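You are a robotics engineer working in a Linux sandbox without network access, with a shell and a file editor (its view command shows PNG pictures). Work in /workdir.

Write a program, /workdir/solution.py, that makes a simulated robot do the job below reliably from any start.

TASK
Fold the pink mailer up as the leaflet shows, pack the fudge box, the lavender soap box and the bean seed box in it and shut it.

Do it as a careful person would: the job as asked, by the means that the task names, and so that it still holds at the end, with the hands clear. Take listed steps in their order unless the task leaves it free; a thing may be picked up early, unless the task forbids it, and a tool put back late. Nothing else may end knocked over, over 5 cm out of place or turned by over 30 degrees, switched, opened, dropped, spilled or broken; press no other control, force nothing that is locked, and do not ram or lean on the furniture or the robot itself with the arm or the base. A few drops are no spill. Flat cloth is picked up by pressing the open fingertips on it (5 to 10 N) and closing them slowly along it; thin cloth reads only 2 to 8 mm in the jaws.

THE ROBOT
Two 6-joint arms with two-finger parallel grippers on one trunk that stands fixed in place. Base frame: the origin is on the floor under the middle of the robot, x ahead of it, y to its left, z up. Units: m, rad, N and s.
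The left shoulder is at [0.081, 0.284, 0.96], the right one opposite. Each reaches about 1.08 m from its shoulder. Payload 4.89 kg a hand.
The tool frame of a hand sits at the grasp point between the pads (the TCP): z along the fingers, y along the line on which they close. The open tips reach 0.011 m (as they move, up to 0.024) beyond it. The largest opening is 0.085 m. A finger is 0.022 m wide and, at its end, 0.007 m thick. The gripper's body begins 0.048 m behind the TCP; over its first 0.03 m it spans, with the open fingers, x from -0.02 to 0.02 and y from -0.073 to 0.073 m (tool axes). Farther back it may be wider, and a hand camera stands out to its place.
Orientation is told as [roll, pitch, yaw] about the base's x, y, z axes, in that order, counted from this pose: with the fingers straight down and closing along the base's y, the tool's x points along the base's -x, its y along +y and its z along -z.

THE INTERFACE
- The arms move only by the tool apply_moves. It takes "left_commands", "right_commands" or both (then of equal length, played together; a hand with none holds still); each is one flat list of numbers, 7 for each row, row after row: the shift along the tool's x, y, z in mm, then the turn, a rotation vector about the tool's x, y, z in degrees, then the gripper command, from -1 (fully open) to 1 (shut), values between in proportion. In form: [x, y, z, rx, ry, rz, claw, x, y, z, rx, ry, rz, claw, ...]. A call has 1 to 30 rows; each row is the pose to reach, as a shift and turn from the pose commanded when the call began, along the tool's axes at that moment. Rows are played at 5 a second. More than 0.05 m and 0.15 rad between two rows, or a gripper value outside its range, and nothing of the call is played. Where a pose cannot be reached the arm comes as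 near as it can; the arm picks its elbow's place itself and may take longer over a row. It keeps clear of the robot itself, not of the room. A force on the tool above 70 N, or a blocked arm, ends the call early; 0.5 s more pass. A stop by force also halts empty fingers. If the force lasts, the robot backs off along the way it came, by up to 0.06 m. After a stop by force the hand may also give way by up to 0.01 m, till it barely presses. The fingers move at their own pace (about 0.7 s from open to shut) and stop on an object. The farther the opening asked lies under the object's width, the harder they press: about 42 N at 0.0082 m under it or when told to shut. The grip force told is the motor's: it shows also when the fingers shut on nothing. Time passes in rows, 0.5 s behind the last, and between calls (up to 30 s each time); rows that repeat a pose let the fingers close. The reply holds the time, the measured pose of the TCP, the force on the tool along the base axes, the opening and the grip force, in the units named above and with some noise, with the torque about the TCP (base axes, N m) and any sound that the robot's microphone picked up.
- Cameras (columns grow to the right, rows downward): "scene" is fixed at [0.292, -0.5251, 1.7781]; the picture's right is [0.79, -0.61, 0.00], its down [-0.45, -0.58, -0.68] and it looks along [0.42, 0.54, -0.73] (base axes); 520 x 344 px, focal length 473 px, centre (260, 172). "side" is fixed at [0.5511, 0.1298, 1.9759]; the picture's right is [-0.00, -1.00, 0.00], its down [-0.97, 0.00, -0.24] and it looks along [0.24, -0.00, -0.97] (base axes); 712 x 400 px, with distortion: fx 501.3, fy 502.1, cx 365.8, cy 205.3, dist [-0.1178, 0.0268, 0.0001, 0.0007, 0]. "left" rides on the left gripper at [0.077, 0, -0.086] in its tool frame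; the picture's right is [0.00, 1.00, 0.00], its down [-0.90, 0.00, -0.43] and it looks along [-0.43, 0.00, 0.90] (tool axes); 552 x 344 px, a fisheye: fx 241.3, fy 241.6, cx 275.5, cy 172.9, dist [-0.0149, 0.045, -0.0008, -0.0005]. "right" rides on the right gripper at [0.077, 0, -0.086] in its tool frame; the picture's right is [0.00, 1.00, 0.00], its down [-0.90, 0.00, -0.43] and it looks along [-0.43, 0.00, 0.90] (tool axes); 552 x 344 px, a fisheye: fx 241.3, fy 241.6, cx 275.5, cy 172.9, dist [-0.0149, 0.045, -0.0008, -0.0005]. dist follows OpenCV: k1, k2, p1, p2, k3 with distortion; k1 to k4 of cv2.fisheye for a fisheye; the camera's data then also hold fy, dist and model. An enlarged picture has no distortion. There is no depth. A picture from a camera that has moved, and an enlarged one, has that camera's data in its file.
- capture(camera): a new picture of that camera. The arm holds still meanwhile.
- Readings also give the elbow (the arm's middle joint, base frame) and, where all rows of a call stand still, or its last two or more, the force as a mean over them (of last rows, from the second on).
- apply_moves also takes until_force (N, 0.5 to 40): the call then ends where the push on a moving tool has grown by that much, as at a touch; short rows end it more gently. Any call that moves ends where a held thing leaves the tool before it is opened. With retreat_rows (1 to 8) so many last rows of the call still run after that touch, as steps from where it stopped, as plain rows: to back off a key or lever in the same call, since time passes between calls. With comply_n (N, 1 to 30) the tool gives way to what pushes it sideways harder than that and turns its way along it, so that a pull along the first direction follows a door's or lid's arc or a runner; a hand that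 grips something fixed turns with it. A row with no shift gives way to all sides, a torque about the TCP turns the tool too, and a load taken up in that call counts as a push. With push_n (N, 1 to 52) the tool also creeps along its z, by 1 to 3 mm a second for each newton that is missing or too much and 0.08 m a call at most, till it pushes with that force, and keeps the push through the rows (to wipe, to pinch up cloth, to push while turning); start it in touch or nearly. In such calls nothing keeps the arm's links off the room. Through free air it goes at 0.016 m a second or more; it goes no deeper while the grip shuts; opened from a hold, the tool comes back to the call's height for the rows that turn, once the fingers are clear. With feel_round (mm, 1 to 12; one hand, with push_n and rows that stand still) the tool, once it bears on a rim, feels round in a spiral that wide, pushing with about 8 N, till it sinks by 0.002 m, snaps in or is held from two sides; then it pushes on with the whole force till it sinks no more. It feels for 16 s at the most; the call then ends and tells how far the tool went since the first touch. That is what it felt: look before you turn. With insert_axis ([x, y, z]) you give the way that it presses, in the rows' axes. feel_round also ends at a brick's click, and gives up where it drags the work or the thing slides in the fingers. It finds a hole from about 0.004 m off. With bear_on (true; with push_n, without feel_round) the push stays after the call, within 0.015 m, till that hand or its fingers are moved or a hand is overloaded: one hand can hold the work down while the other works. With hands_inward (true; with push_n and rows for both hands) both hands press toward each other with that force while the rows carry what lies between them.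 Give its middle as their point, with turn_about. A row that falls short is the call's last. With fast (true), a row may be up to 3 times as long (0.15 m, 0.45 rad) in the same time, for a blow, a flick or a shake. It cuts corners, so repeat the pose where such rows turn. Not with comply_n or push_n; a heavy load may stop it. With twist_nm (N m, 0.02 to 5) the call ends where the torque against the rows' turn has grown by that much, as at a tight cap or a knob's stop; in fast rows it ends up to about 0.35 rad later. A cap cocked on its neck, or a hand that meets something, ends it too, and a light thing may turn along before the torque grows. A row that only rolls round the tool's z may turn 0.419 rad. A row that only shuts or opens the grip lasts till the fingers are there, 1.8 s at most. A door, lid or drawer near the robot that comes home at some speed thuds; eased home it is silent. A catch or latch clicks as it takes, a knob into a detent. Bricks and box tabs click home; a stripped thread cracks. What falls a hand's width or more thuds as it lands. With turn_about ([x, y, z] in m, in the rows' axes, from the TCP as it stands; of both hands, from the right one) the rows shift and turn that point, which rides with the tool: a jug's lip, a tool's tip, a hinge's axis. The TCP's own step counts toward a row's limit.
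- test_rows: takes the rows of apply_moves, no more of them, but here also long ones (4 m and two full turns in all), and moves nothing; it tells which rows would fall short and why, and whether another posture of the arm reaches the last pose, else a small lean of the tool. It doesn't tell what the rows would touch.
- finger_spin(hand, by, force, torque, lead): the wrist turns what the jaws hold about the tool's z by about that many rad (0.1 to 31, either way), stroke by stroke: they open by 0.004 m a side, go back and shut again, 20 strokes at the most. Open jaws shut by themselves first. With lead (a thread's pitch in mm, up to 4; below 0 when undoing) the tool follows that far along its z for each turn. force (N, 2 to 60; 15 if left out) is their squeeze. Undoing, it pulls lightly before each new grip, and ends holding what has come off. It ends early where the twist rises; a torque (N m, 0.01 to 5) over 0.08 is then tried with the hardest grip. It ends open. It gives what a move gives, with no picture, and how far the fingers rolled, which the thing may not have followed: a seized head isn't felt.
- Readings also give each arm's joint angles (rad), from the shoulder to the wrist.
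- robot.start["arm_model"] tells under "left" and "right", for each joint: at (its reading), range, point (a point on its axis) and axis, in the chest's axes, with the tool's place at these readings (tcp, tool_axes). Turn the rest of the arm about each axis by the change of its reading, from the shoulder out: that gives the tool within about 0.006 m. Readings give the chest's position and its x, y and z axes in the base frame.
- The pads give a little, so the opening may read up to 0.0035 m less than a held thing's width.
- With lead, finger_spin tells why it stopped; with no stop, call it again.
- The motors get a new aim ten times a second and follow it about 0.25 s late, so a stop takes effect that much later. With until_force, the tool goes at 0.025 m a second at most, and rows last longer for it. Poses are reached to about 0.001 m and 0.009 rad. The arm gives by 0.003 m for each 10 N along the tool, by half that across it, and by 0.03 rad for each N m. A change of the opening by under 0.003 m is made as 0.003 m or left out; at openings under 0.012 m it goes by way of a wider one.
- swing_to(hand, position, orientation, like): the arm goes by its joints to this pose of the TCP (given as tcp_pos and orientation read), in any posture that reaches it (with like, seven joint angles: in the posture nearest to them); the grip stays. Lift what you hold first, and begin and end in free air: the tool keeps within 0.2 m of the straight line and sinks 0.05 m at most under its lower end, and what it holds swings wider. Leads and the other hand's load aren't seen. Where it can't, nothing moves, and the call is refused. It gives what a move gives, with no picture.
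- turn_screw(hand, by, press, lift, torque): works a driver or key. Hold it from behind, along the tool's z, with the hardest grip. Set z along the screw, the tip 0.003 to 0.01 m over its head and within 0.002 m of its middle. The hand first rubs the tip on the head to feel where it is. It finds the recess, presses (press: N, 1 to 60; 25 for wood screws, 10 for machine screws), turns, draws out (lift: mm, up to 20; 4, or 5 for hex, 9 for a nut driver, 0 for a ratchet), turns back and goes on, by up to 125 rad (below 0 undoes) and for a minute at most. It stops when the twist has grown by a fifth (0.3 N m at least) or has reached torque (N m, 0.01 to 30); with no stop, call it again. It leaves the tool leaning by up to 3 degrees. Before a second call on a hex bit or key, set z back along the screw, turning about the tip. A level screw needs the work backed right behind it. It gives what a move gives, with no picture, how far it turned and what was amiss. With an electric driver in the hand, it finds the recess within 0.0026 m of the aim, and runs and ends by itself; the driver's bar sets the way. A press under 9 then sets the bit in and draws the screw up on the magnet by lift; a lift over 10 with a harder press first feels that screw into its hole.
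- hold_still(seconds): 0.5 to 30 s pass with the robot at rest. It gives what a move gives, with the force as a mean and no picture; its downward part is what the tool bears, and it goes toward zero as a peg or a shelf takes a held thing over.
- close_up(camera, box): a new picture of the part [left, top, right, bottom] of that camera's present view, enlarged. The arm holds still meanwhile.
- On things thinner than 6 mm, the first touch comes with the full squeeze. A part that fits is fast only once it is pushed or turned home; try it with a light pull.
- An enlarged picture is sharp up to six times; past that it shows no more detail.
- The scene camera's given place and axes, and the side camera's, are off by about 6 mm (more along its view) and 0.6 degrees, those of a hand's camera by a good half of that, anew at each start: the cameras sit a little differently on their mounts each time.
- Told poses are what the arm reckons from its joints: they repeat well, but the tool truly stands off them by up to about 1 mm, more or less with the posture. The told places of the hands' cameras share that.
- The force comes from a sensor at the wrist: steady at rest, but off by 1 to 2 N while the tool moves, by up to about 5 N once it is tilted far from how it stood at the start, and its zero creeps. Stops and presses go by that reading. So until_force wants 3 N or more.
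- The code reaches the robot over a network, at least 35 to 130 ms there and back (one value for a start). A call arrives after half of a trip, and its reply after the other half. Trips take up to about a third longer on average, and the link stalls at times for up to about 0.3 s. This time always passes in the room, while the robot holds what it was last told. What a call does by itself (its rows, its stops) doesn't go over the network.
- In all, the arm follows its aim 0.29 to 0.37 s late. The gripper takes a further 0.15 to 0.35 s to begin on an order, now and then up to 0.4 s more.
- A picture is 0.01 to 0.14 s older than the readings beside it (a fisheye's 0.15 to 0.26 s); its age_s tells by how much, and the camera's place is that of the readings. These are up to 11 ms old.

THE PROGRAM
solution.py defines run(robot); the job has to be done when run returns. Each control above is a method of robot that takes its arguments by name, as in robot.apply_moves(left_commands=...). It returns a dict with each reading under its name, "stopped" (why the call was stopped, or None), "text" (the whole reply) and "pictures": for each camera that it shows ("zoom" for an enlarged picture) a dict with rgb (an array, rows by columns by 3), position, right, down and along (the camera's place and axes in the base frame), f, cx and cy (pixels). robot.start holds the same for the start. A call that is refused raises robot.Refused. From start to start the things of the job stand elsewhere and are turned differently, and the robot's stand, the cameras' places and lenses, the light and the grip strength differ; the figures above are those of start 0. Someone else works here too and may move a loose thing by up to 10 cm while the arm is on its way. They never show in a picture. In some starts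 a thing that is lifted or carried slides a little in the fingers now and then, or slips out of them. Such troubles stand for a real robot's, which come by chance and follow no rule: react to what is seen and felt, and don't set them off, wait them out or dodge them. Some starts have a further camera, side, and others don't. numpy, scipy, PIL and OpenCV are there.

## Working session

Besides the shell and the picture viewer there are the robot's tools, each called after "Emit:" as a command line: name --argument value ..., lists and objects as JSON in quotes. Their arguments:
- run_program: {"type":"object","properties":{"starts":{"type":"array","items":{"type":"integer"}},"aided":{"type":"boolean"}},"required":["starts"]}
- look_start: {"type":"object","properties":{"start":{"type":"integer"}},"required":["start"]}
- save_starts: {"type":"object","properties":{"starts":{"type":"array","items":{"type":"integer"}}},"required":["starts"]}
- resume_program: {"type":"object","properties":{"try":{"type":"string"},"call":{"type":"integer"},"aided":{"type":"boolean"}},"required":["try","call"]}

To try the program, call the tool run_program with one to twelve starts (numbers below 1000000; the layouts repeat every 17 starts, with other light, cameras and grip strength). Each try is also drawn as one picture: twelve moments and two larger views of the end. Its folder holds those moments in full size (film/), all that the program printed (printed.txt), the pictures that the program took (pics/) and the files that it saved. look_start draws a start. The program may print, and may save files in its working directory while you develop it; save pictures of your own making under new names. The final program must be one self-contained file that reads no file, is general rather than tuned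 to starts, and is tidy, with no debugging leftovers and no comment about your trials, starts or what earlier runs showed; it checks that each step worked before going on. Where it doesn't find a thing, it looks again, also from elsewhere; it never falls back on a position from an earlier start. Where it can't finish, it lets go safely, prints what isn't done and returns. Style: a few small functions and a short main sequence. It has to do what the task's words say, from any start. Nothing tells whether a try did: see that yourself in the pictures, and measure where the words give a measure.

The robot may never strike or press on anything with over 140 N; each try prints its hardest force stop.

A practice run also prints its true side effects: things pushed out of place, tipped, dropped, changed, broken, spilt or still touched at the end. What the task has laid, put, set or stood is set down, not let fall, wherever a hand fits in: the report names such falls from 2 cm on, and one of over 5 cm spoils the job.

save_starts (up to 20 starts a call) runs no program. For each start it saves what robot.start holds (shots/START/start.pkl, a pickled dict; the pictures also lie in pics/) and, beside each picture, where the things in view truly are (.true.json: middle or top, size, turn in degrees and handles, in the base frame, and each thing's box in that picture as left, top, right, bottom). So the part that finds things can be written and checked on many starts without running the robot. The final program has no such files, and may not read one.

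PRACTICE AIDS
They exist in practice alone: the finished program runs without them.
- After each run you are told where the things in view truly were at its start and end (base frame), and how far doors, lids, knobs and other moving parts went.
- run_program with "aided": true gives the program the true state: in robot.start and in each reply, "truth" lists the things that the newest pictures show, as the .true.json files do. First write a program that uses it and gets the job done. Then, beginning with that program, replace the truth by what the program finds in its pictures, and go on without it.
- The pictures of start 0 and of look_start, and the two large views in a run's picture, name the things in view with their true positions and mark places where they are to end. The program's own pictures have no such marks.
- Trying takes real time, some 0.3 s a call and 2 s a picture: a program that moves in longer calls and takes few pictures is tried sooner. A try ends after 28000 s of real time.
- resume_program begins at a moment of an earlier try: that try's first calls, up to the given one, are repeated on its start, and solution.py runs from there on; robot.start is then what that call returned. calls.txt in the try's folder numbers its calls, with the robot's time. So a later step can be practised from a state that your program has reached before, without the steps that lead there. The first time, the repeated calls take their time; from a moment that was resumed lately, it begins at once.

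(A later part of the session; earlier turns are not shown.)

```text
truly, at the start (base frame, m): pink mailer middle [0.746, -0.017, 0.741], turned -111.0 degrees; fudge box middle [0.798, 0.297, 0.749], turned 103.0 degrees; pink mailer inside top [0.749, -0.018, 0.743], turned -111.0 degrees; lavender soap box middle [0.878, -0.399, 0.749], turned -107.0 degrees; bean seed box middle [0.7, -0.398, 0.749], turned -130.0 degrees; pink mailer left front ear middle [0.71, 0.124, 0.741], turned to -0.0 degrees (shut 90.0, open 0.0); pink mailer right inner wall middle [0.674, -0.203, 0.741], turned to 0.0 degrees (shut 90.0, open 0.0); pink mailer front wall middle [0.666, 0.014, 0.741], turned to 0.0 degrees (shut 90.0, open 0.0); pink mailer right wall top middle [0.686, -0.171, 0.741], turned to 0.0 degrees (shut 90.0, open 0.0); pink mailer right front ear middle [0.624, -0.097, 0.741], turned to -0.0 degrees (shut 90.0, open 0.0); pink mailer right outer wall middle [0.699, -0.138, 0.741], turned to -0.0 degrees (shut 90.0, open 0.0); pink mailer left outer wall middle [0.792, 0.104, 0.741], turned to -0.0 degrees (shut 90.0, open 0.0); pink mailer left wall top middle [0.805, 0.137, 0.741], turned to 0.0 degrees (shut 90.0, open 0.0); pink mailer left inner wall middle [0.817, 0.169, 0.741], turned to 0.0 degrees (shut 90.0, open 0.0); pink mailer right back ear middle [0.781, -0.158, 0.741], turned to 0.0 degrees (shut 90.0, open 0.0); pink mailer left back ear middle [0.867, 0.064, 0.741], turned to 0.0 degrees (shut 90.0, open 0.0)
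truly, at the end (base frame, m): pink mailer middle [0.661, 0.013, 0.741], turned -86.0 degrees; fudge box middle [0.658, 0.065, 0.752], turned -175.0 degrees; pink mailer inside top [0.665, 0.013, 0.743], turned -86.0 degrees; lavender soap box middle [0.666, -0.041, 0.752], turned -177.0 degrees; bean seed box middle [0.662, 0.012, 0.752], turned -176.0 degrees; pink mailer right wall top middle [0.667, -0.082, 0.805], turned to 79.6 degrees (shut 90.0, open 0.0); pink mailer left wall top middle [0.655, 0.108, 0.805], turned to 81.5 degrees (shut 90.0, open 0.0); pink mailer right outer wall middle [0.667, -0.085, 0.773], turned to 89.6 degrees (shut 90.0, open 0.0); pink mailer left outer wall middle [0.654, 0.111, 0.773], turned to 89.6 degrees (shut 90.0, open 0.0); pink mailer right front ear middle [0.636, -0.084, 0.772], turned to 89.5 degrees (shut 90.0, open 0.0); pink mailer left front ear middle [0.624, 0.106, 0.772], turned to 89.5 degrees (shut 90.0, open 0.0); pink mailer right inner wall middle [0.667, -0.078, 0.775], turned to 99.6 degrees (shut 90.0, open 0.0); pink mailer left inner wall middle [0.655, 0.104, 0.775], turned to 97.8 degrees (shut 90.0, open 0.0); pink mailer right lid wing middle [0.667, -0.07, 0.779], turned to 100.7 degrees (shut 90.0, open 0.0); pink mailer left lid wing middle [0.656, 0.095, 0.78], turned to 101.3 degrees (shut 90.0, open 0.0); pink mailer right back ear middle [0.696, -0.08, 0.771], turned to 89.5 degrees (shut 90.0, open 0.0)
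truly, parts that move: pink mailer left front ear turns from 90 (shut) to 0 (open) degrees: -0 at the start, -17.6 to 153.4 on the way, 89.5 at the end; pink mailer right inner wall turns from 90 (shut) to 0 (open) degrees: 0 at the start, 0 to 109.2 on the way, 99.6 at the end; pink mailer front wall turns from 90 (shut) to 0 (open) degrees: 0 at the start, -1.1 to 142.7 on the way, 89.2 at the end; pink mailer right wall top turns from 90 (shut) to 0 (open) degrees: 0 at the start, 0 to 89.6 on the way, 79.6 at the end; pink mailer right front ear turns from 90 (shut) to 0 (open) degrees: -0 at the start, -17.6 to 152.6 on the way, 89.5 at the end; pink mailer right outer wall turns from 90 (shut) to 0 (open) degrees: -0 at the start, -0 to 90.2 on the way, 89.6 at the end; pink mailer left outer wall turns from 90 (shut) to 0 (open) degrees: -0 at the start, -0 to 90.4 on the way, 89.6 at the end; pink mailer left wall top turns from 90 (shut) to 0 (open) degrees: 0 at the start, 0 to 99.5 on the way, 81.5 at the end

start 80: the program ran to its end; ended at 676 s after 316 calls; force stops 0; side effects: none; picture: runs/045_start80/film.png
truly, at the start (base frame, m): pink mailer middle [0.754, -0.017, 0.741], turned -103.0 degrees; fudge box middle [0.946, 0.263, 0.749], turned -136.0 degrees; pink mailer inside top [0.758, -0.018, 0.743], turned -103.0 degrees; lavender soap box middle [0.959, -0.273, 0.749], turned -30.0 degrees; bean seed box middle [0.711, -0.418, 0.749], turned 158.0 degrees; pink mailer left front ear middle [0.699, 0.118, 0.741], turned to -0.0 degrees (shut 90.0, open 0.0); pink mailer front wall middle [0.671, 0.002, 0.741], turned to 0.0 degrees (shut 90.0, open 0.0); pink mailer left outer wall middle [0.783, 0.11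, 0.741], turned to -0.0 degrees (shut 90.0, open 0.0); pink mailer left wall top middle [0.791, 0.144, 0.741], turned to 0.0 degrees (shut 90.0, open 0.0); pink mailer left inner wall middle [0.799, 0.177, 0.741], turned to 0.0 degrees (shut 90.0, open 0.0); pink mailer right front ear middle [0.645, -0.114, 0.741], turned to -0.0 degrees (shut 90.0, open 0.0); pink mailer right inner wall middle [0.709, -0.211, 0.741], turned to 0.0 degrees (shut 90.0, open 0.0); pink mailer left back ear middle [0.863, 0.08, 0.741], turned to 0.0 degrees (shut 90.0, open 0.0); pink mailer right wall top middle [0.717, -0.178, 0.741], turned to 0.0 degrees (shut 90.0, open 0.0); pink mailer back wall middle [0.838, -0.036, 0.741], turned to -0.0 degrees (shut 90.0, open 0.0); pink mailer right outer wall middle [0.725, -0.144, 0.741], turned to -0.0 degrees (shut 90.0, open 0.0)
truly, at the end (base frame, m): pink mailer middle [0.706, 0.014, 0.741], turned -89.0 degrees; fudge box middle [0.703, 0.068, 0.752], turned -179.0 degrees; pink mailer inside top [0.71, 0.015, 0.743], turned -89.0 degrees; lavender soap box middle [0.706, -0.04, 0.752], turned -1.0 degrees; bean seed box middle [0.708, 0.015, 0.752], turned 180.0 degrees; pink mailer left wall top middle [0.705, 0.11, 0.805], turned to 81.3 degrees (shut 90.0, open 0.0); pink mailer right wall top middle [0.707, -0.081, 0.805], turned to 77.8 degrees (shut 90.0, open 0.0); pink mailer left outer wall middle [0.705, 0.113, 0.773], turned to 89.6 degrees (shut 90.0, open 0.0); pink mailer right outer wall middle [0.707, -0.084, 0.773], turned to 89.7 degrees (shut 90.0, open 0.0); pink mailer left front ear middle [0.675, 0.109, 0.772], turned to 89.5 degrees (shut 90.0, open 0.0); pink mailer right front ear middle [0.676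, -0.081, 0.772], turned to 89.5 degrees (shut 90.0, open 0.0); pink mailer left inner wall middle [0.705, 0.106, 0.775], turned to 97.9 degrees (shut 90.0, open 0.0); pink mailer right inner wall middle [0.707, -0.077, 0.775], turned to 101.4 degrees (shut 90.0, open 0.0); pink mailer left lid wing middle [0.707, 0.097, 0.78], turned to 101.3 degrees (shut 90.0, open 0.0); pink mailer right lid wing middle [0.708, -0.068, 0.78], turned to 101.4 degrees (shut 90.0, open 0.0); pink mailer left back ear middle [0.735, 0.11, 0.771], turned to 89.5 degrees (shut 90.0, open 0.0)
truly, parts that move: pink mailer left front ear turns from 90 (shut) to 0 (open) degrees: -0 at the start, -17.6 to 152.3 on the way, 89.5 at the end; pink mailer front wall turns from 90 (shut) to 0 (open) degrees: 0 at the start, -1 to 142.7 on the way, 89.6 at the end; pink mailer left outer wall turns from 90 (shut) to 0 (open) degrees: -0 at the start, -0 to 90.4 on the way, 89.6 at the end; pink mailer left wall top turns from 90 (shut) to 0 (open) degrees: 0 at the start, 0 to 99.5 on the way, 81.3 at the end; pink mailer left inner wall turns from 90 (shut) to 0 (open) degrees: 0 at the start, 0 to 109.4 on the way, 97.9 at the end; pink mailer right front ear turns from 90 (shut) to 0 (open) degrees: -0 at the start, -17.6 to 153 on the way, 89.5 at the end; pink mailer right inner wall turns from 90 (shut) to 0 (open) degrees: 0 at the start, 0 to 109.6 on the way, 101.4 at the end; pink mailer left back ear turns from 90 (shut) to 0 (open) degrees: 0 at the start, -24 to 145.7 on the way, 89.5 at the end

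start 88: the program ran to its end; ended at 761 s after 370 calls; force stops 0; side effects: none; picture: runs/045_start88/film.png
truly, at the start (base frame, m): pink mailer middle [0.796, 0.007, 0.741], turned 83.0 degrees; fudge box middle [0.794, 0.326, 0.749], turned -117.0 degrees; pink mailer inside top [0.792, 0.008, 0.743], turned 83.0 degrees; lavender soap box middle [0.971, -0.239, 0.749], turned -95.0 degrees; bean seed box middle [0.724, -0.289, 0.749], turned 96.0 degrees; pink mailer right lid wing middle [0.64, 0.136, 0.741], turned to 0.0 degrees (shut 90.0, open 0.0); pink mailer right back ear middle [0.726, 0.135, 0.741], turned to 0.0 degrees (shut 90.0, open 0.0); pink mailer tuck flap middle [0.548, 0.036, 0.741], turned to -0.0 degrees (shut 90.0, open 0.0); pink mailer lid middle [0.628, 0.027, 0.741], turned to -0.0 degrees (shut 90.0, open 0.0); pink mailer left inner wall middle [0.774, -0.191, 0.741], turned to 0.0 degrees (shut 90.0, open 0.0); pink mailer back wall middle [0.711, 0.017, 0.741], turned to -0.0 degrees (shut 90.0, open 0.0); pink mailer right wall top middle [0.815, 0.171, 0.741], turned to 0.0 degrees (shut 90.0, open 0.0); pink mailer right inner wall middle [0.819, 0.205, 0.741], turned to 0.0 degrees (shut 90.0, open 0.0); pink mailer right outer wall middle [0.811, 0.136, 0.741], turned to -0.0 degrees (shut 90.0, open 0.0); pink mailer left wall top middle [0.778, -0.157, 0.741], turned to 0.0 degrees (shut 90.0, open 0.0); pink mailer left back ear middle [0.699, -0.101, 0.741], turned to 0.0 degrees (shut 90.0, open 0.0)
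truly, at the end (base frame, m): pink mailer middle [0.71, 0.013, 0.741], turned -88.0 degrees; fudge box middle [0.708, 0.067, 0.752], turned -177.0 degrees; pink mailer inside top [0.714, 0.013, 0.743], turned -88.0 degrees; lavender soap box middle [0.71, -0.04, 0.752], turned -179.0 degrees; bean seed box middle [0.708, 0.012, 0.752], turned 2.0 degrees; pink mailer left wall top middle [0.707, 0.108, 0.805], turned to 81.1 degrees (shut 90.0, open 0.0); pink mailer right wall top middle [0.713, -0.083, 0.805], turned to 79.8 degrees (shut 90.0, open 0.0); pink mailer left outer wall middle [0.706, 0.111, 0.773], turned to 89.6 degrees (shut 90.0, open 0.0); pink mailer right outer wall middle [0.713, -0.086, 0.773], turned to 89.6 degrees (shut 90.0, open 0.0); pink mailer left front ear middle [0.676, 0.106, 0.772], turned to 89.5 degrees (shut 90.0, open 0.0); pink mailer right front ear middle [0.683, -0.084, 0.772], turned to 89.5 degrees (shut 90.0, open 0.0); pink mailer left inner wall middle [0.707, 0.104, 0.775], turned to 98.1 degrees (shut 90.0, open 0.0); pink mailer right inner wall middle [0.713, -0.079, 0.775], turned to 99.4 degrees (shut 90.0, open 0.0); pink mailer left lid wing middle [0.708, 0.095, 0.78], turned to 101.0 degrees (shut 90.0, open 0.0); pink mailer right lid wing middle [0.714, -0.07, 0.78], turned to 101.2 degrees (shut 90.0, open 0.0); pink mailer left back ear middle [0.736, 0.109, 0.771], turned to 89.5 degrees (shut 90.0, open 0.0)
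truly, parts that move: pink mailer right lid wing turns from 90 (shut) to 0 (open) degrees: 0 at the start, 0 to 171.3 on the way, 101.2 at the end; pink mailer right back ear turns from 90 (shut) to 0 (open) degrees: 0 at the start, -23.1 to 144.6 on the way, 89.5 at the end; pink mailer tuck flap turns from 90 (shut) to 0 (open) degrees: -0 at the start, -0 to 115.2 on the way, 88.4 at the end; pink mailer lid turns from 90 (shut) to 0 (open) degrees: -0 at the start, -45.1 to 91.2 on the way, 91.2 at the end; pink mailer left inner wall turns from 90 (shut) to 0 (open) degrees: 0 at the start, -0.5 to 109.1 on the way, 98.1 at the end; pink mailer back wall turns from 90 (shut) to 0 (open) degrees: -0 at the start, -0.6 to 144.8 on the way, 91.1 at the end; pink mailer right wall top turns from 90 (shut) to 0 (open) degrees: 0 at the start, 0 to 90.1 on the way, 79.8 at the end; pink mailer right inner wall turns from 90 (shut) to 0 (open) degrees: 0 at the start, 0 to 108.9 on the way, 99.4 at the end

start 92: the program ran to its end; ended at 738 s after 343 calls; force stops 0; side effects: none; picture: runs/045_start92/film.png
truly, at the start (base frame, m): pink mailer middle [0.702, -0.12, 0.741], turned -119.0 degrees; fudge box middle [0.68, 0.258, 0.749], turned -27.0 degrees; pink mailer inside top [0.705, -0.122, 0.743], turned -119.0 degrees; lavender soap box middle [0.751, -0.429, 0.749], turned 153.0 degrees; bean seed box middle [0.866, -0.416, 0.749], turned 71.0 degrees; pink mailer left front ear middle [0.685, 0.024, 0.741], turned to -0.0 degrees (shut 90.0, open 0.0); pink mailer front wall middle [0.627, -0.079, 0.741], turned to 0.0 degrees (shut 90.0, open 0.0); pink mailer right inner wall middle [0.606, -0.295, 0.741], turned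 to 0.0 degrees (shut 90.0, open 0.0); pink mailer left outer wall middle [0.764, -0.006, 0.741], turned to -0.0 degrees (shut 90.0, open 0.0); pink mailer left wall top middle [0.781, 0.024, 0.741], turned to 0.0 degrees (shut 90.0, open 0.0); pink mailer right back ear middle [0.719, -0.265, 0.741], turned to 0.0 degrees (shut 90.0, open 0.0); pink mailer left inner wall middle [0.797, 0.054, 0.741], turned to 0.0 degrees (shut 90.0, open 0.0); pink mailer right wall top middle [0.623, -0.265, 0.741], turned to 0.0 degrees (shut 90.0, open 0.0); pink mailer right lid wing middle [0.798, -0.298, 0.741], turned to 0.0 degrees (shut 90.0, open 0.0); pink mailer right outer wall middle [0.64, -0.234, 0.741], turned to -0.0 degrees (shut 90.0, open 0.0); pink mailer right front ear middle [0.571, -0.184, 0.741], turned to -0.0 degrees (shut 90.0, open 0.0)
truly, at the end (base frame, m): pink mailer middle [0.659, 0.015, 0.741], turned -88.0 degrees; fudge box middle [0.657, 0.069, 0.752], turned 3.0 degrees; pink mailer inside top [0.663, 0.015, 0.743], turned -88.0 degrees; lavender soap box middle [0.661, -0.039, 0.752], turned -179.0 degrees; bean seed box middle [0.659, 0.015, 0.752], turned 2.0 degrees; pink mailer right wall top middle [0.662, -0.08, 0.805], turned to 81.1 degrees (shut 90.0, open 0.0); pink mailer left wall top middle [0.655, 0.11, 0.805], turned to 81.3 degrees (shut 90.0, open 0.0); pink mailer right outer wall middle [0.662, -0.084, 0.773], turned to 89.6 degrees (shut 90.0, open 0.0); pink mailer left outer wall middle [0.655, 0.113, 0.773], turned to 89.6 degrees (shut 90.0, open 0.0); pink mailer right front ear middle [0.632, -0.081, 0.772], turned to 89.5 degrees (shut 90.0, open 0.0); pink mailer left front ear middle [0.625, 0.109, 0.772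], turned to 89.5 degrees (shut 90.0, open 0.0); pink mailer right inner wall middle [0.662, -0.077, 0.775], turned to 98.1 degrees (shut 90.0, open 0.0); pink mailer left inner wall middle [0.656, 0.106, 0.775], turned to 98.0 degrees (shut 90.0, open 0.0); pink mailer right lid wing middle [0.663, -0.068, 0.779], turned to 101.1 degrees (shut 90.0, open 0.0); pink mailer left lid wing middle [0.657, 0.097, 0.779], turned to 100.9 degrees (shut 90.0, open 0.0); pink mailer right back ear middle [0.692, -0.079, 0.771], turned to 89.5 degrees (shut 90.0, open 0.0)
truly, parts that move: pink mailer left front ear turns from 90 (shut) to 0 (open) degrees: -0 at the start, -22 to 151.3 on the way, 89.5 at the end; pink mailer front wall turns from 90 (shut) to 0 (open) degrees: 0 at the start, -1.1 to 144.3 on the way, 89.3 at the end; pink mailer right inner wall turns from 90 (shut) to 0 (open) degrees: 0 at the start, 0 to 108.8 on the way, 98.1 at the end; pink mailer left outer wall turns from 90 (shut) to 0 (open) degrees: -0 at the start, -0 to 90.4 on the way, 89.6 at the end; pink mailer left wall top turns from 90 (shut) to 0 (open) degrees: 0 at the start, 0 to 99.6 on the way, 81.3 at the end; pink mailer right back ear turns from 90 (shut) to 0 (open) degrees: 0 at the start, -24.8 to 145.2 on the way, 89.5 at the end; pink mailer left inner wall turns from 90 (shut) to 0 (open) degrees: 0 at the start, 0 to 107.6 on the way, 98 at the end; pink mailer right wall top turns from 90 (shut) to 0 (open) degrees: 0 at the start, 0 to 93.9 on the way, 81.1 at the end
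```

```bash
cd /workdir; ls; ls dev; dev/sm 045 | head -120
```

```text
__pycache__
dev
dev_v1
dev_v2
my
pics
runs
shots
solution.py
start0
_res.py
all
c1.py
c2.py
c3.py
cam.py
dbg.py
ds.py
e1.py
e10.py
e11.py
e12.py
e13.py
e14.py
e15.py
e16.py
e17.py
e18.py
e19.py
e2.py
e20.py
e21.py
e22.py
e3.py
e4.py
e5.py
e6.py
e7.py
e8.py
e9.py
kin.py
last
lg
lib0.py
loc.py
loc2.py
mk
mont
p1.py
p2.py
p2b.py
p2c.py
p3.py
p4.py
p5.py
pk
res
sim.py
sm
sub.py
start36 t=720 slides 3 steps 1 1 1 1 1 draw 0 slips 0 TF=88 L=91 find_mail/pink:0.97,3 find_mail/pink:0.85,3 find_mail/pink:0.92,4 find_mail/pink:0.92,4 find_mail/pink:0.93,4 find_mail/pink:0.93,5 find_mail/pink:1.00,4
start42 t=760 slides 3 steps 1 1 1 1 1 draw 0 slips 2 TF=89 L=91 find_mail/pink:0.94,3
start43 t=692 slides 2 steps 1 1 1 1 1 draw 0 slips 0 L=91 TF=88 find_mail/pink:0.96,3 find_mail/pink:0.95,3 find_item/bean:0.98,3 find_mail/pink:0.94,3
start47 t=732 slides 3 steps 1 1 1 1 1 draw 0 slips 1 TF=88 L=92 find_item/lave:1.00,3 find_item/lave:1.00,3 find_item/fudg:0.71,1 find_item/lave:1.00,3 find_item/lave:0.71,3 find_item/lave:1.00,4 find_item/bean:1.00,3 find_item/bean:1.00,4 find_item/bean:1.00,3 find_item/bean:0.98,4
start59 t=727 slides 3 steps 1 1 1 1 1 draw 0 slips 0 TF=89 L=91 find_mail/pink:0.98,3 find_mail/pink:0.87,4 find_mail/pink:0.95,4 find_mail/pink:0.94,4 find_mail/pink:0.95,5 find_mail/pink:0.94,5 find_mail/pink:1.00,4
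start63 t=664 slides 2 steps 1 1 1 1 1 draw 0 slips 0 TF=88 L=91 find_mail/pink:0.99,3 find_mail/pink:0.87,3 find_mail/pink:0.93,3 find_mail/pink:0.93,3 find_mail/pink:0.93,3 find_mail/pink:0.93,4 find_mail/pink:1.00,3
start66 t=728 slides 3 steps 1 1 1 1 1 draw 0 slips 0 TF=89 L=91 find_item/lave:0.95,4 find_item/lave:1.00,3 find_item/bean:1.00,3 find_item/bean:1.00,4 find_mail/pink:0.99,3 find_item/lave:0.93,3 find_item/bean:1.00,4
start71 t=792 slides 4 steps 1 1 1 1 1 draw 0 slips 0 L=92 TF=88 find_mail/pink:0.87,3 find_mail/pink:0.95,3 find_mail/pink:0.95,3 find_mail/pink:0.94,3 find_mail/pink:0.95,4 find_mail/pink:1.00,4
start77 t=689 slides 2 steps 1 1 1 1 1 draw 0 slips 0 L=91 TF=88 find_mail/pink:1.00,3 find_mail/pink:0.88,3 find_mail/pink:0.96,4 find_mail/pink:0.95,4 find_mail/pink:0.95,4 find_mail/pink:0.95,4 find_mail/pink:0.95,5
start80 t=676 slides 2 steps 1 1 1 1 1 draw 0 slips 0 TF=88 L=91 find_item/bean:0.89,3 find_mail/pink:1.00,3
start88 t=761 slides 4 steps 1 1 1 1 1 draw 0 slips 0 TF=88 L=91 find_mail/pink:0.88,3 find_mail/pink:0.95,3 find_mail/pink:0.95,3 find_mail/pink:0.95,3 find_mail/pink:1.00,3
start92 t=738 slides 2 steps 1 1 1 1 1 draw 0 slips 0 L=91 TF=88 find_mail/pink:0.95,3 find_mail/pink:0.94,3 find_mail/pink:0.93,3
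```

```bash
cd /workdir; cat dev/all; dev/all; wc solution.py; cat solution.py | head -420
```

```text
#!/bin/bash
cd /workdir/dev; ./mk p1.py p2.py p2b.py p2c.py p3.py p4.py p5.py "$@"
 1086  6962 51135 solution.py
"""Folds the pink mailer, packs the three small boxes in it and shuts it.

Lengths are mm and angles degrees. U points to the robot's right, V away from it and Z up from the
table top. A place is (u, v, turn). The mailer's own frame sits in the middle of its base, with V
toward the lid. A side is +1 for right and -1 for left, for the hands and the mailer alike.
"""
import re
from collections import namedtuple
from contextlib import suppress
from itertools import chain

import cv2
import numpy as np
from scipy.optimize import least_squares
from scipy.spatial.distance import cdist
from scipy.spatial.transform import Rotation

U, V, Z = np.eye(3)
HAND = {1: "right", -1: "left"}
TO_BASE = np.column_stack([-V, U, Z])
ORIGIN = np.zeros(3)
FULL_GAP = 85
CARD = 1.4          # half the card's thickness

Pose = namedtuple("Pose", "tip axes gap", defaults=[0])     # middle of the fingertips, tool axes, opening


class Unfinished(Exception):
    """A step did not work and cannot be put right."""


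def require(condition, trouble):
    if not condition:
        raise Unfinished(trouble)


# ---------------------------------------------------------------- geometry

def unit(vector):
    return np.asarray(vector, float) / np.linalg.norm(vector)


def sincos(angle):
    return np.sin(np.radians(angle)), np.cos(np.radians(angle))


def wrap(angle, period=360):
    return (angle + period / 2) % period - period / 2


def yaw(angle):
    s, c = sincos(angle)
    return np.array([[c, -s, 0], [s, c, 0], [0, 0, 1]])


def placed(place, points):
    """Points of a thing's own frame, in the table's frame."""
    return np.asarray(points, float) @ yaw(place[2]).T + [place[0], place[1], 0]


def tool_axes(along, camera):
    z = unit(along)
    x = unit(camera - z * (camera @ z))
    return np.column_stack([x, np.cross(z, x), z])


def lean(angle, toward, camera):
    """Tool axes of a hand that points down with its body leaning toward a direction."""
    s, c = sincos(angle)
    return tool_axes(-s * unit(toward) - c * Z, camera)


def overhang(gap):
    """How far the fingertips stand beyond the TCP at an opening."""
    return np.sqrt(57.5 ** 2 - (gap / 2 - 5.7) ** 2) - 33


UPRIGHT = tool_axes(-Z, -V)


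# ---------------------------------------------------------------- the robot

class Rig:
    """The two hands, moved by poses of their fingertips, and what is known of the table."""

    def __init__(self, robot):
        self.robot, self.reading = robot, robot.start
        self.floor = np.array([0.0, 0.0, 740.0])    # the table frame's origin; its height gets measured
        self.edge = None                            # v of the table's front edge
        self.box = None                             # place of the mailer
        self.items = {}                             # places of the small boxes, by name
        self.mount = {side: np.zeros(6) for side in HAND}
        self.aim = {side: self.measured(side) for side in HAND}
        self.heard = ""

    def measured(self, side):
        """The TCP, tool axes and opening that the hand reads, in the base frame."""
        name = HAND[side]
        axes = Rotation.from_euler("xyz", self.reading[name + "_orientation"]).as_matrix() * [-1, 1, -1]
        return np.array(self.reading[name + "_tcp_pos"]) * 1000, axes, min(self.opening(side), FULL_GAP)

    def opening(self, side):
        return self.reading[HAND[side] + "_opening"] * 1000

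    def force(self, side):
        return np.array(self.reading[HAND[side] + "_contact_force"]) @ TO_BASE

    def pose(self, side, frame=ORIGIN, measured=False):
        """The pose that the hand was last told, or the one it reads, in a frame."""
        tcp, axes, gap = self.measured(side) if measured else self.aim[side]
        turn = TO_BASE @ yaw(frame[2])
        tip = tcp + axes[:, 2] * overhang(gap) - self.floor - TO_BASE @ placed(frame, ORIGIN)
        return Pose(tip @ turn, turn.T @ axes, gap)

    def rows(self, side, way, frame, step, turn):
        """Base-frame rows through the poses of a way, at most step and turn apart."""
        rows = [self.aim[side]]
        for tip, axes, gap in way:
            axes = TO_BASE @ yaw(frame[2]) @ axes
            tcp = self.floor + TO_BASE @ placed(frame, tip) - axes[:, 2] * overhang(gap)
            tcp0, axes0, gap0 = rows[-1]
            spin = Rotation.from_matrix(axes0.T @ axes).as_rotvec()
            count = np.ceil(max(np.linalg.norm(tcp - tcp0) / step, np.degrees(np.linalg.norm(spin)) / turn, 1) - 1e-6)
            rows += [(tcp0 + (tcp - tcp0) * k, axes0 @ Rotation.from_rotvec(spin * k).as_matrix(), gap0 + (gap - gap0) * k)
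                     for k in np.arange(1, count + 1) / count]
        return rows[1:]

    def commands(self, side, rows):
        tcp0, axes0, _ = self.aim[side]
        return [float(number) for tcp, axes, gap in rows for number in
                (*(tcp - tcp0) @ axes0, *Rotation.from_matrix(axes0.T @ axes).as_rotvec(degrees=True),
                 np.clip(1 - 2 * gap / FULL_GAP, -1, 1))]

    def call(self, control, **arguments):
        self.reading = getattr(self.robot, control)(**arguments)
        self.heard += " ".join(re.findall(r"heard:.*", self.reading["text"]))
        return self.reading["stopped"]

    def play(self, plan, options):
        """Plays up to 30 rows for each hand; gives why the call stopped and how many rows it got through."""
        before = dict(self.aim)
        stop = self.call("apply_moves", **{HAND[s] + "_commands": self.commands(s, plan[s]) for s in plan}, **options)
        row = re.search(r"row (\d+)", stop or "")
        if stop:
            self.aim = {side: (*self.measured(side)[:2], before[side][2]) for side in HAND}
        for side, rows in plan.items():
            done = int(row.group(1)) if row else 1 if stop else len(rows)
            tcp, axes, _ = self.measured(side)
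            if not stop:
                self.aim[side] = rows[-1]
                if np.linalg.norm(tcp - rows[-1][0]) > 9 + 0.6 * np.linalg.norm(self.force(side)):
                    self.aim[side] = (tcp, axes, rows[-1][2])
                    raise Unfinished(f"the {HAND[side]} hand cannot reach where it has to go")
                continue
            if "row's line" in stop:
                start, end = ([before[side]] + rows)[done - 1][0], rows[done - 1][0]
                along = end - start
                tcp, axes = start + along * ((tcp - start) @ along) / max(along @ along, 1e-9), rows[done - 1][1]
            self.aim[side] = (tcp, axes, rows[done - 1][2])
        return stop, done

    def move(self, ways, frame=None, step=40, turn=8, carrying=False, **options):
        """Takes the hands along their ways, by default in the mailer's frame. Tells whether they
        got to the end: a touch that was asked for ends the move early, as does losing a carried thing."""
        frame = self.box if frame is None else frame
        for side, (tcp, axes, gap) in self.aim.items():
            if np.linalg.norm(self.force(side)) < 2.5 and np.linalg.norm(self.measured(side)[0] - tcp) > 1.8:
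                self.aim[side] = (self.measured(side)[0], axes, gap)
        plan = {side: self.rows(side, way, frame, step, turn) for side, way in ways.items()}
        left = max(map(len, plan.values()))
        plan = {side: rows + rows[-1:] * (left - len(rows)) for side, rows in plan.items()}
        resting = {side: [self.aim[side]] * left for side in HAND}
        while left:
            stop, done = self.play({side: rows[-left:][:30] for side, rows in plan.items()}, options)
            if stop and "left the tool" not in stop and "until_force" not in options:
                raise Unfinished(f"a hand met something ({stop})")
            if stop and (carrying or "left the tool" not in stop):
                return False
            if stop:
                plan = {**resting, **plan}
            left -= done - 1 if stop else done
        return True

    def go(self, side, way, **options):
        return self.move({side: way}, **options)

    def wait(self, seconds):
        self.call("hold_still", seconds=seconds)

    def rise(self, sides, height):
        """Lifts the hands that are lower to a height; far out, they come nearer on the way."""
        ways = {}
        for side in sides:
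            (u, v, z), axes, gap = self.pose(side)
            if z < height - 1:
                ways[side] = [Pose([u, v, min(height, z + 60)], axes, gap), Pose([u, min(v, 1000 - height), height], axes, gap)]
        if ways:
            self.move(ways, ORIGIN)

# ---------------------------------------------------------------- seeing

Colour = namedtuple("Colour", "mixes step cap")         # mixes of red, green and blue that all rise at its edge, and by how much
Shape = namedtuple("Shape", "colour points normals")    # points on a thing's top rim and the way they face
PINK = Colour([(1.25, -1.5, 1.25)], 7, 200)            # the flat card, also where sunlight bleaches it
MAROON = Colour([(1, -2, 1)], 7, 30)                    # the card whichever way it faces
YELLOW = Colour([(1, 0, -1), (-1, 2.5, -1.5)], 25, 90)
PURPLE = Colour([(0, -1.02, 1), (-1.5, -0.52, 2)], 14, 45)
GREEN = Colour([(-1, 1, 0), (0, 1, -1)], 10, 35)


def shape(colour, *lines, spacing=6):
    """A shape from (height, corners) lines that run anticlockwise round a thing."""
    points, normals = [], []
    for height, corners in lines:
        corners = np.array([(u, v, height) for u, v in corners], float)
        for a, b in zip(corners, corners[1:]):
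            count = int(np.linalg.norm(b - a) / spacing)
            points += [a + (b - a) * (k + 0.5) / count for k in range(count)]
            normals += [unit(np.cross(b - a, Z))] * count
    return Shape(colour, np.array(points), np.array(normals))


def on_side(side, corners):
    return corners if side > 0 else [(-u, v) for u, v in corners[::-1]]


class View:
    """A picture of a hand's fisheye camera."""

    def __init__(self, rig, side, picture):
        self.rig, self.side, self.picture = rig, side, picture
        self.axes = TO_BASE.T @ np.column_stack([picture["right"], picture["down"], picture["along"]])
        row, column = np.indices(picture["rgb"].shape[:2]) - np.reshape([picture["cy"], picture["cx"]], (2, 1, 1))
        clear = (row < 12 + 0.62 * np.maximum(0, abs(column) - 25)) & (np.hypot(row, column) < 1.08 * picture["f"])
        rgb = cv2.GaussianBlur(np.float32(picture["rgb"]) + 1, (0, 0), 0.6)
        cast = rgb[clear] / rgb[clear][:, 1:2]
        greyest = np.argsort(np.ptp(cast, axis=1))[:len(cast) // 2]
        rgb += (rgb / np.median(cast[greyest], axis=0) - rgb) * np.clip((255 - rgb) / 60, 0, 1)    # white stays white
        self.rgb = np.where(clear[..., None], rgb, np.float32("nan"))

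    def eye(self):
        return (np.array(self.picture["position"]) * 1000 - self.rig.floor) @ TO_BASE

    def pixels(self, points):
        camera, mount = self.picture, self.rig.mount[self.side]
        ray = (points - self.eye()) @ self.axes @ Rotation.from_rotvec(mount[3:], degrees=True).as_matrix() + mount[:3]
        radius = np.hypot(ray[..., 0], ray[..., 1]) + 1e-9
        angle = np.minimum(np.arctan2(radius, ray[..., 2]), 1.5)
        bent = angle * np.polyval([*camera["dist"][::-1], 1], angle ** 2)
        return ray[..., :2] * (bent / radius)[..., None] * [camera["f"], camera["fy"]] + [camera["cx"], camera["cy"]]

    def read(self, colour, pixels):
        """A colour's mixes at a grid of pixels; NaN outside the picture and behind the fingers."""
        rgb = cv2.remap(self.rgb, np.float32(pixels), None, cv2.INTER_LINEAR, borderValue=(np.nan,) * 3)
        return np.moveaxis(rgb @ np.float32(colour.mixes).T, -1, 0)


def contrast(views, colour, points):
    """For a grid of points: in how many views each lies just inside an edge of a colour."""
    total = 0
    for view in views:
        seen = view.read(colour, view.pixels(points)).min(axis=0)
        around = cv2.blur(np.nan_to_num(seen), (25, 25)) / (cv2.blur(np.float32(np.isfinite(seen)), (25, 25)) + 1e-6)
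        total = total + np.nan_to_num(np.clip((seen - np.maximum(around, 0)) / colour.step - 0.3, 0, 1))
    return total


def patch(views, colour, area, height):
    """The middle of the strongest patch of a colour within an area (least and greatest u and v), or None."""
    us, vs = [np.arange(low, high, 3) for low, high in zip(*area)]
    seen = contrast(views, colour, np.dstack(np.broadcast_arrays(us[None], vs[:, None], height)))
    _, top, _, (column, row) = cv2.minMaxLoc(cv2.GaussianBlur(seen, (0, 0), 4, borderType=cv2.BORDER_CONSTANT))
    return np.array([us[column], vs[row]]) if top > 0.4 else None


def search(views, thing, turns, area, cell=3):
    """The place within an area where a shape matches the views best."""
    size = int(np.linalg.norm(thing.points[:, :2], axis=1).max() / cell) + 4
    us, vs = [np.arange(low - size * cell, high + size * cell + 1, cell) for low, high in zip(*area)]
    levels = {z: (thing.points[:, 2] == z) | (z == 0) for z in {0, *thing.points[:, 2]}}
    maps = {z: contrast(views, thing.colour, np.dstack(np.broadcast_arrays(us[None], vs[:, None], z))) for z in levels}
    best = []
    for angle in turns:
        score = 0
        for z, chosen in levels.items():
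            stencil = np.zeros((2 * size + 1,) * 2, "f4")
            for offset in (-8, -4, 4, 8):
                cells = np.rint(placed((0, 0, angle), (thing.points + offset * thing.normals)[chosen]) / cell).astype(int)
                np.add.at(stencil, (cells[:, 1] + size, cells[:, 0] + size), -np.sign(offset))
            score = score + cv2.matchTemplate(maps[z], stencil, cv2.TM_CCORR)
        _, top, _, (column, row) = cv2.minMaxLoc(score)
        best.append((top, us[column + size], vs[row + size], angle))
    return np.array(max(best)[1:], float)


def rim_in_view(view, thing, place, span):
    """Finds a shape's outline within span pixels of where it should be. Gives the points that were found,
    their directions in the picture, how far along these they lie, and how many points were in sight."""
    outward = thing.normals @ yaw(place[2]).T
    facing = np.sum(outward * (view.eye() - placed(place, thing.points)), axis=1) > 0
    points = thing.points.copy()
    points[facing, 2] = CARD
    pixels = view.pixels(placed(place, points))
    along = view.pixels(placed(place, points) + np.cross(Z, outward)) - pixels
    across = along[:, ::-1] * [-1, 1] / np.linalg.norm(along, axis=1)[:, None]
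    profile = view.read(thing.colour, pixels[:, None] + np.linspace(span, -span, 24)[:, None] * across[:, None])
    profile = np.min(profile - profile[..., :3].max(axis=2, keepdims=True), axis=0)
    rise = np.minimum(np.maximum.accumulate(profile, axis=1), thing.colour.cap)
    filled = np.clip(rise / (rise[:, -1:] + 1e-6) * 2 - 0.5, 0, 1)
    found = (rise[:, -1] > thing.colour.step) & (np.sum((filled > 0) & (filled < 1), axis=1) * span / 12 < 3)
    target = np.sum(pixels * across, axis=1) + span * (2 * filled.mean(axis=1) - 1)
    return points[found], across[found], target[found], np.isfinite(rise[:, -1]).sum()


def misfit(views, rims, place):
    return np.concatenate([np.sum(view.pixels(placed(place, points)) * across, axis=1) - target
                           for view, (points, across, target, _) in zip(views, rims)])


def agreement(views, thing, place, span=4, slack=1.6):
    """The share of a shape's outline in sight that is seen within slack pixels of where it should be."""
    rims = [rim_in_view(view, thing, place, span) for view in views]
    return np.sum(abs(misfit(views, rims, place)) < slack) / max(sum(rim[3] for rim in rims), 0.6 * len(thing.points))


def refine(rig, views, thing, place, calibrate=False):
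    """Fits a shape's place, and if asked the cameras' mounts too, to its outline in the views."""
    def residuals(values):
        if calibrate:
            rig.mount = {1: values[4:10], -1: values[10:]}
        prior = np.r_[0.02, 0.02, 0.02, 3, np.tile([0.4] * 3 + [4] * 3, 2)][:len(values)] * (values - first)
        return np.r_[prior, misfit(views, rims, values) + values[3]]

    first = values = np.r_[place, np.zeros(13 if calibrate else 1)]
    for span in (9, 6, 4, 3.5):
        rims = [rim_in_view(view, thing, values, span) for view in views]
        values = least_squares(residuals, values, loss="cauchy", f_scale=span / 5).x
    return np.array([*values[:2], wrap(values[2])])


# ---------------------------------------------------------------- the things

FRONT = [(12, -116.3), (94.7, -116.3), (94.7, -114.3), (119.7, -112), (143.7, -98.3), (143.7, -60.5)]
FLAP = [(146, -55), (161, -55), (161, -51), (168.2, -51), (227.8, -48.2), (228.5, 0), (227.8, 48.2), (168.2, 51), (161, 51), (161, 55), (146, 55)]
BACK = [(143.7, 60.5), (143.7, 98.3), (119.7, 112), (108, 113)]
LID = [(108, 127.7), (114.3, 132.3), (139.7, 163), (139.7, 194.7), (87.2, 213.3)]
TUCK = [(82, 224), (82, 255), (76, 270), (60, 277), (0, 277)]
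BLANK = shape(PINK, *[(2 * CARD, on_side(s, line)) for s in HAND for line in (FRONT, FLAP, BACK, LID, TUCK)])
FLAPS = shape(PINK, *[(2 * CARD, on_side(s, FLAP)) for s in HAND], spacing=3)
TRAY = shape(MAROON, (66, [(-99.7, 50), (-99.7, -53)]), (64, [(-94, -56.7), (94, -56.7)]), (66, [(99.7, -53), (99.7, 50)]), spacing=3)

Item = namedtuple("Item", "name length width shape")
ITEM_HEIGHT = 18
ITEMS = [Item(name, 2 * a, 2 * b, shape(colour, (ITEM_HEIGHT, [(-b, -a), (b, -a), (b, a), (-b, a), (-b, -a)]), spacing=3))
         for name, colour, a, b in (("fudge box", YELLOW, 30, 17), ("lavender soap box", PURPLE, 28, 17), ("bean seed box", GREEN, 26, 16))]


# ---------------------------------------------------------------- finding things

TABLE = ((-600, 540), (600, 1120))      # where things are looked for
STANDS = [(170, 800, 18, 0, 560), (70, 780, 20, 65, 520), (170, 760, 12, -15, 400), (360, 820, 18, 15, 440),
          *[(u, v, 22, 0, 260) for u in (280, 440) for v in (700, 880)]]    # u, v, tilt, roll, distance
HALF_TURN = np.arange(-90, 90, 10)
SEEN = 0.55                             # share of an outline that has to be found


def gaze(point, axes, distance):
    """The pose from which a hand's camera sees a point well clear of the shut fingers."""
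    return Pose(point - axes @ [77 - 0.17 * distance, 0, distance - 112], axes)


def look(rig, poses, frame):
    rig.move({side: [pose] for side, pose in poses.items()}, frame)
    rig.wait(0.5)
    return [View(rig, side, rig.robot.capture(camera=HAND[side])["pictures"][HAND[side]]) for side in poses]


def look_from(rig, u, v, tilt, roll, distance, frame=ORIGIN, sides=HAND):
    """Pictures of (u, v) with the right hand and of its mirror image with the left."""
    return look(rig, {s: gaze(np.array([s * u, v, 0]), yaw(s * roll) @ lean(tilt, -V, -V), distance) for s in sides}, frame)


def spot(rig, views, thing, turns, area):
    """The place of a shape in the views, or None."""
    place = refine(rig, views, thing, search(views, thing, turns, area))
    return place if agreement(views, thing, place) > SEEN else None


def sightings(rig, thing, turns):
    """Looks over the table from one stand after another and yields each place where a shape is seen."""
    for stand in STANDS:
        rig.rise(HAND, 260)
        if (place := spot(rig, look_from(rig, *stand), thing, turns, TABLE)) is not None:
            yield place


def find_everything(rig):
    """Finds the blank and the small boxes, and sets the cameras' mounts right by the blank's outline."""
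    def find(thing, name, turns):
        place = spot(rig, views[-2:], thing, turns, TABLE)
        place = next(sightings(rig, thing, turns), None) if place is None else place
        require(place is not None, f"the {name} is not to be seen")
        return place

    rig.rise(HAND, 260)
    views = [view for stand in STANDS[2::-1] for view in look_from(rig, *stand)]
    rig.box = refine(rig, views, BLANK, find(BLANK, "mailer", range(0, 360, 4)), calibrate=True)
    rig.items = {item.name: find(item.shape, item.name, HALF_TURN) for item in ITEMS}


def find_mailer(rig, thing):
    """Measures the mailer's place from both sides, where it was last known to be or wherever it is now."""
    for place in chain([rig.box], sightings(rig, thing, rig.box[2] + np.arange(-88, 89, 4))):
        rig.rise(HAND, 200)
        views = look_from(rig, *((140, 10, 12) if thing is BLANK else (105, 55, 0)), 30, 380, (*place[:2], 0))
        found = spot(rig, views, thing, place[2] + np.arange(-8, 9, 2), (place[:2] - 20, place[:2] + 20))
        if found is not None:
            rig.box = found
            return views
    raise Unfinished("the mailer is not to be seen")
```

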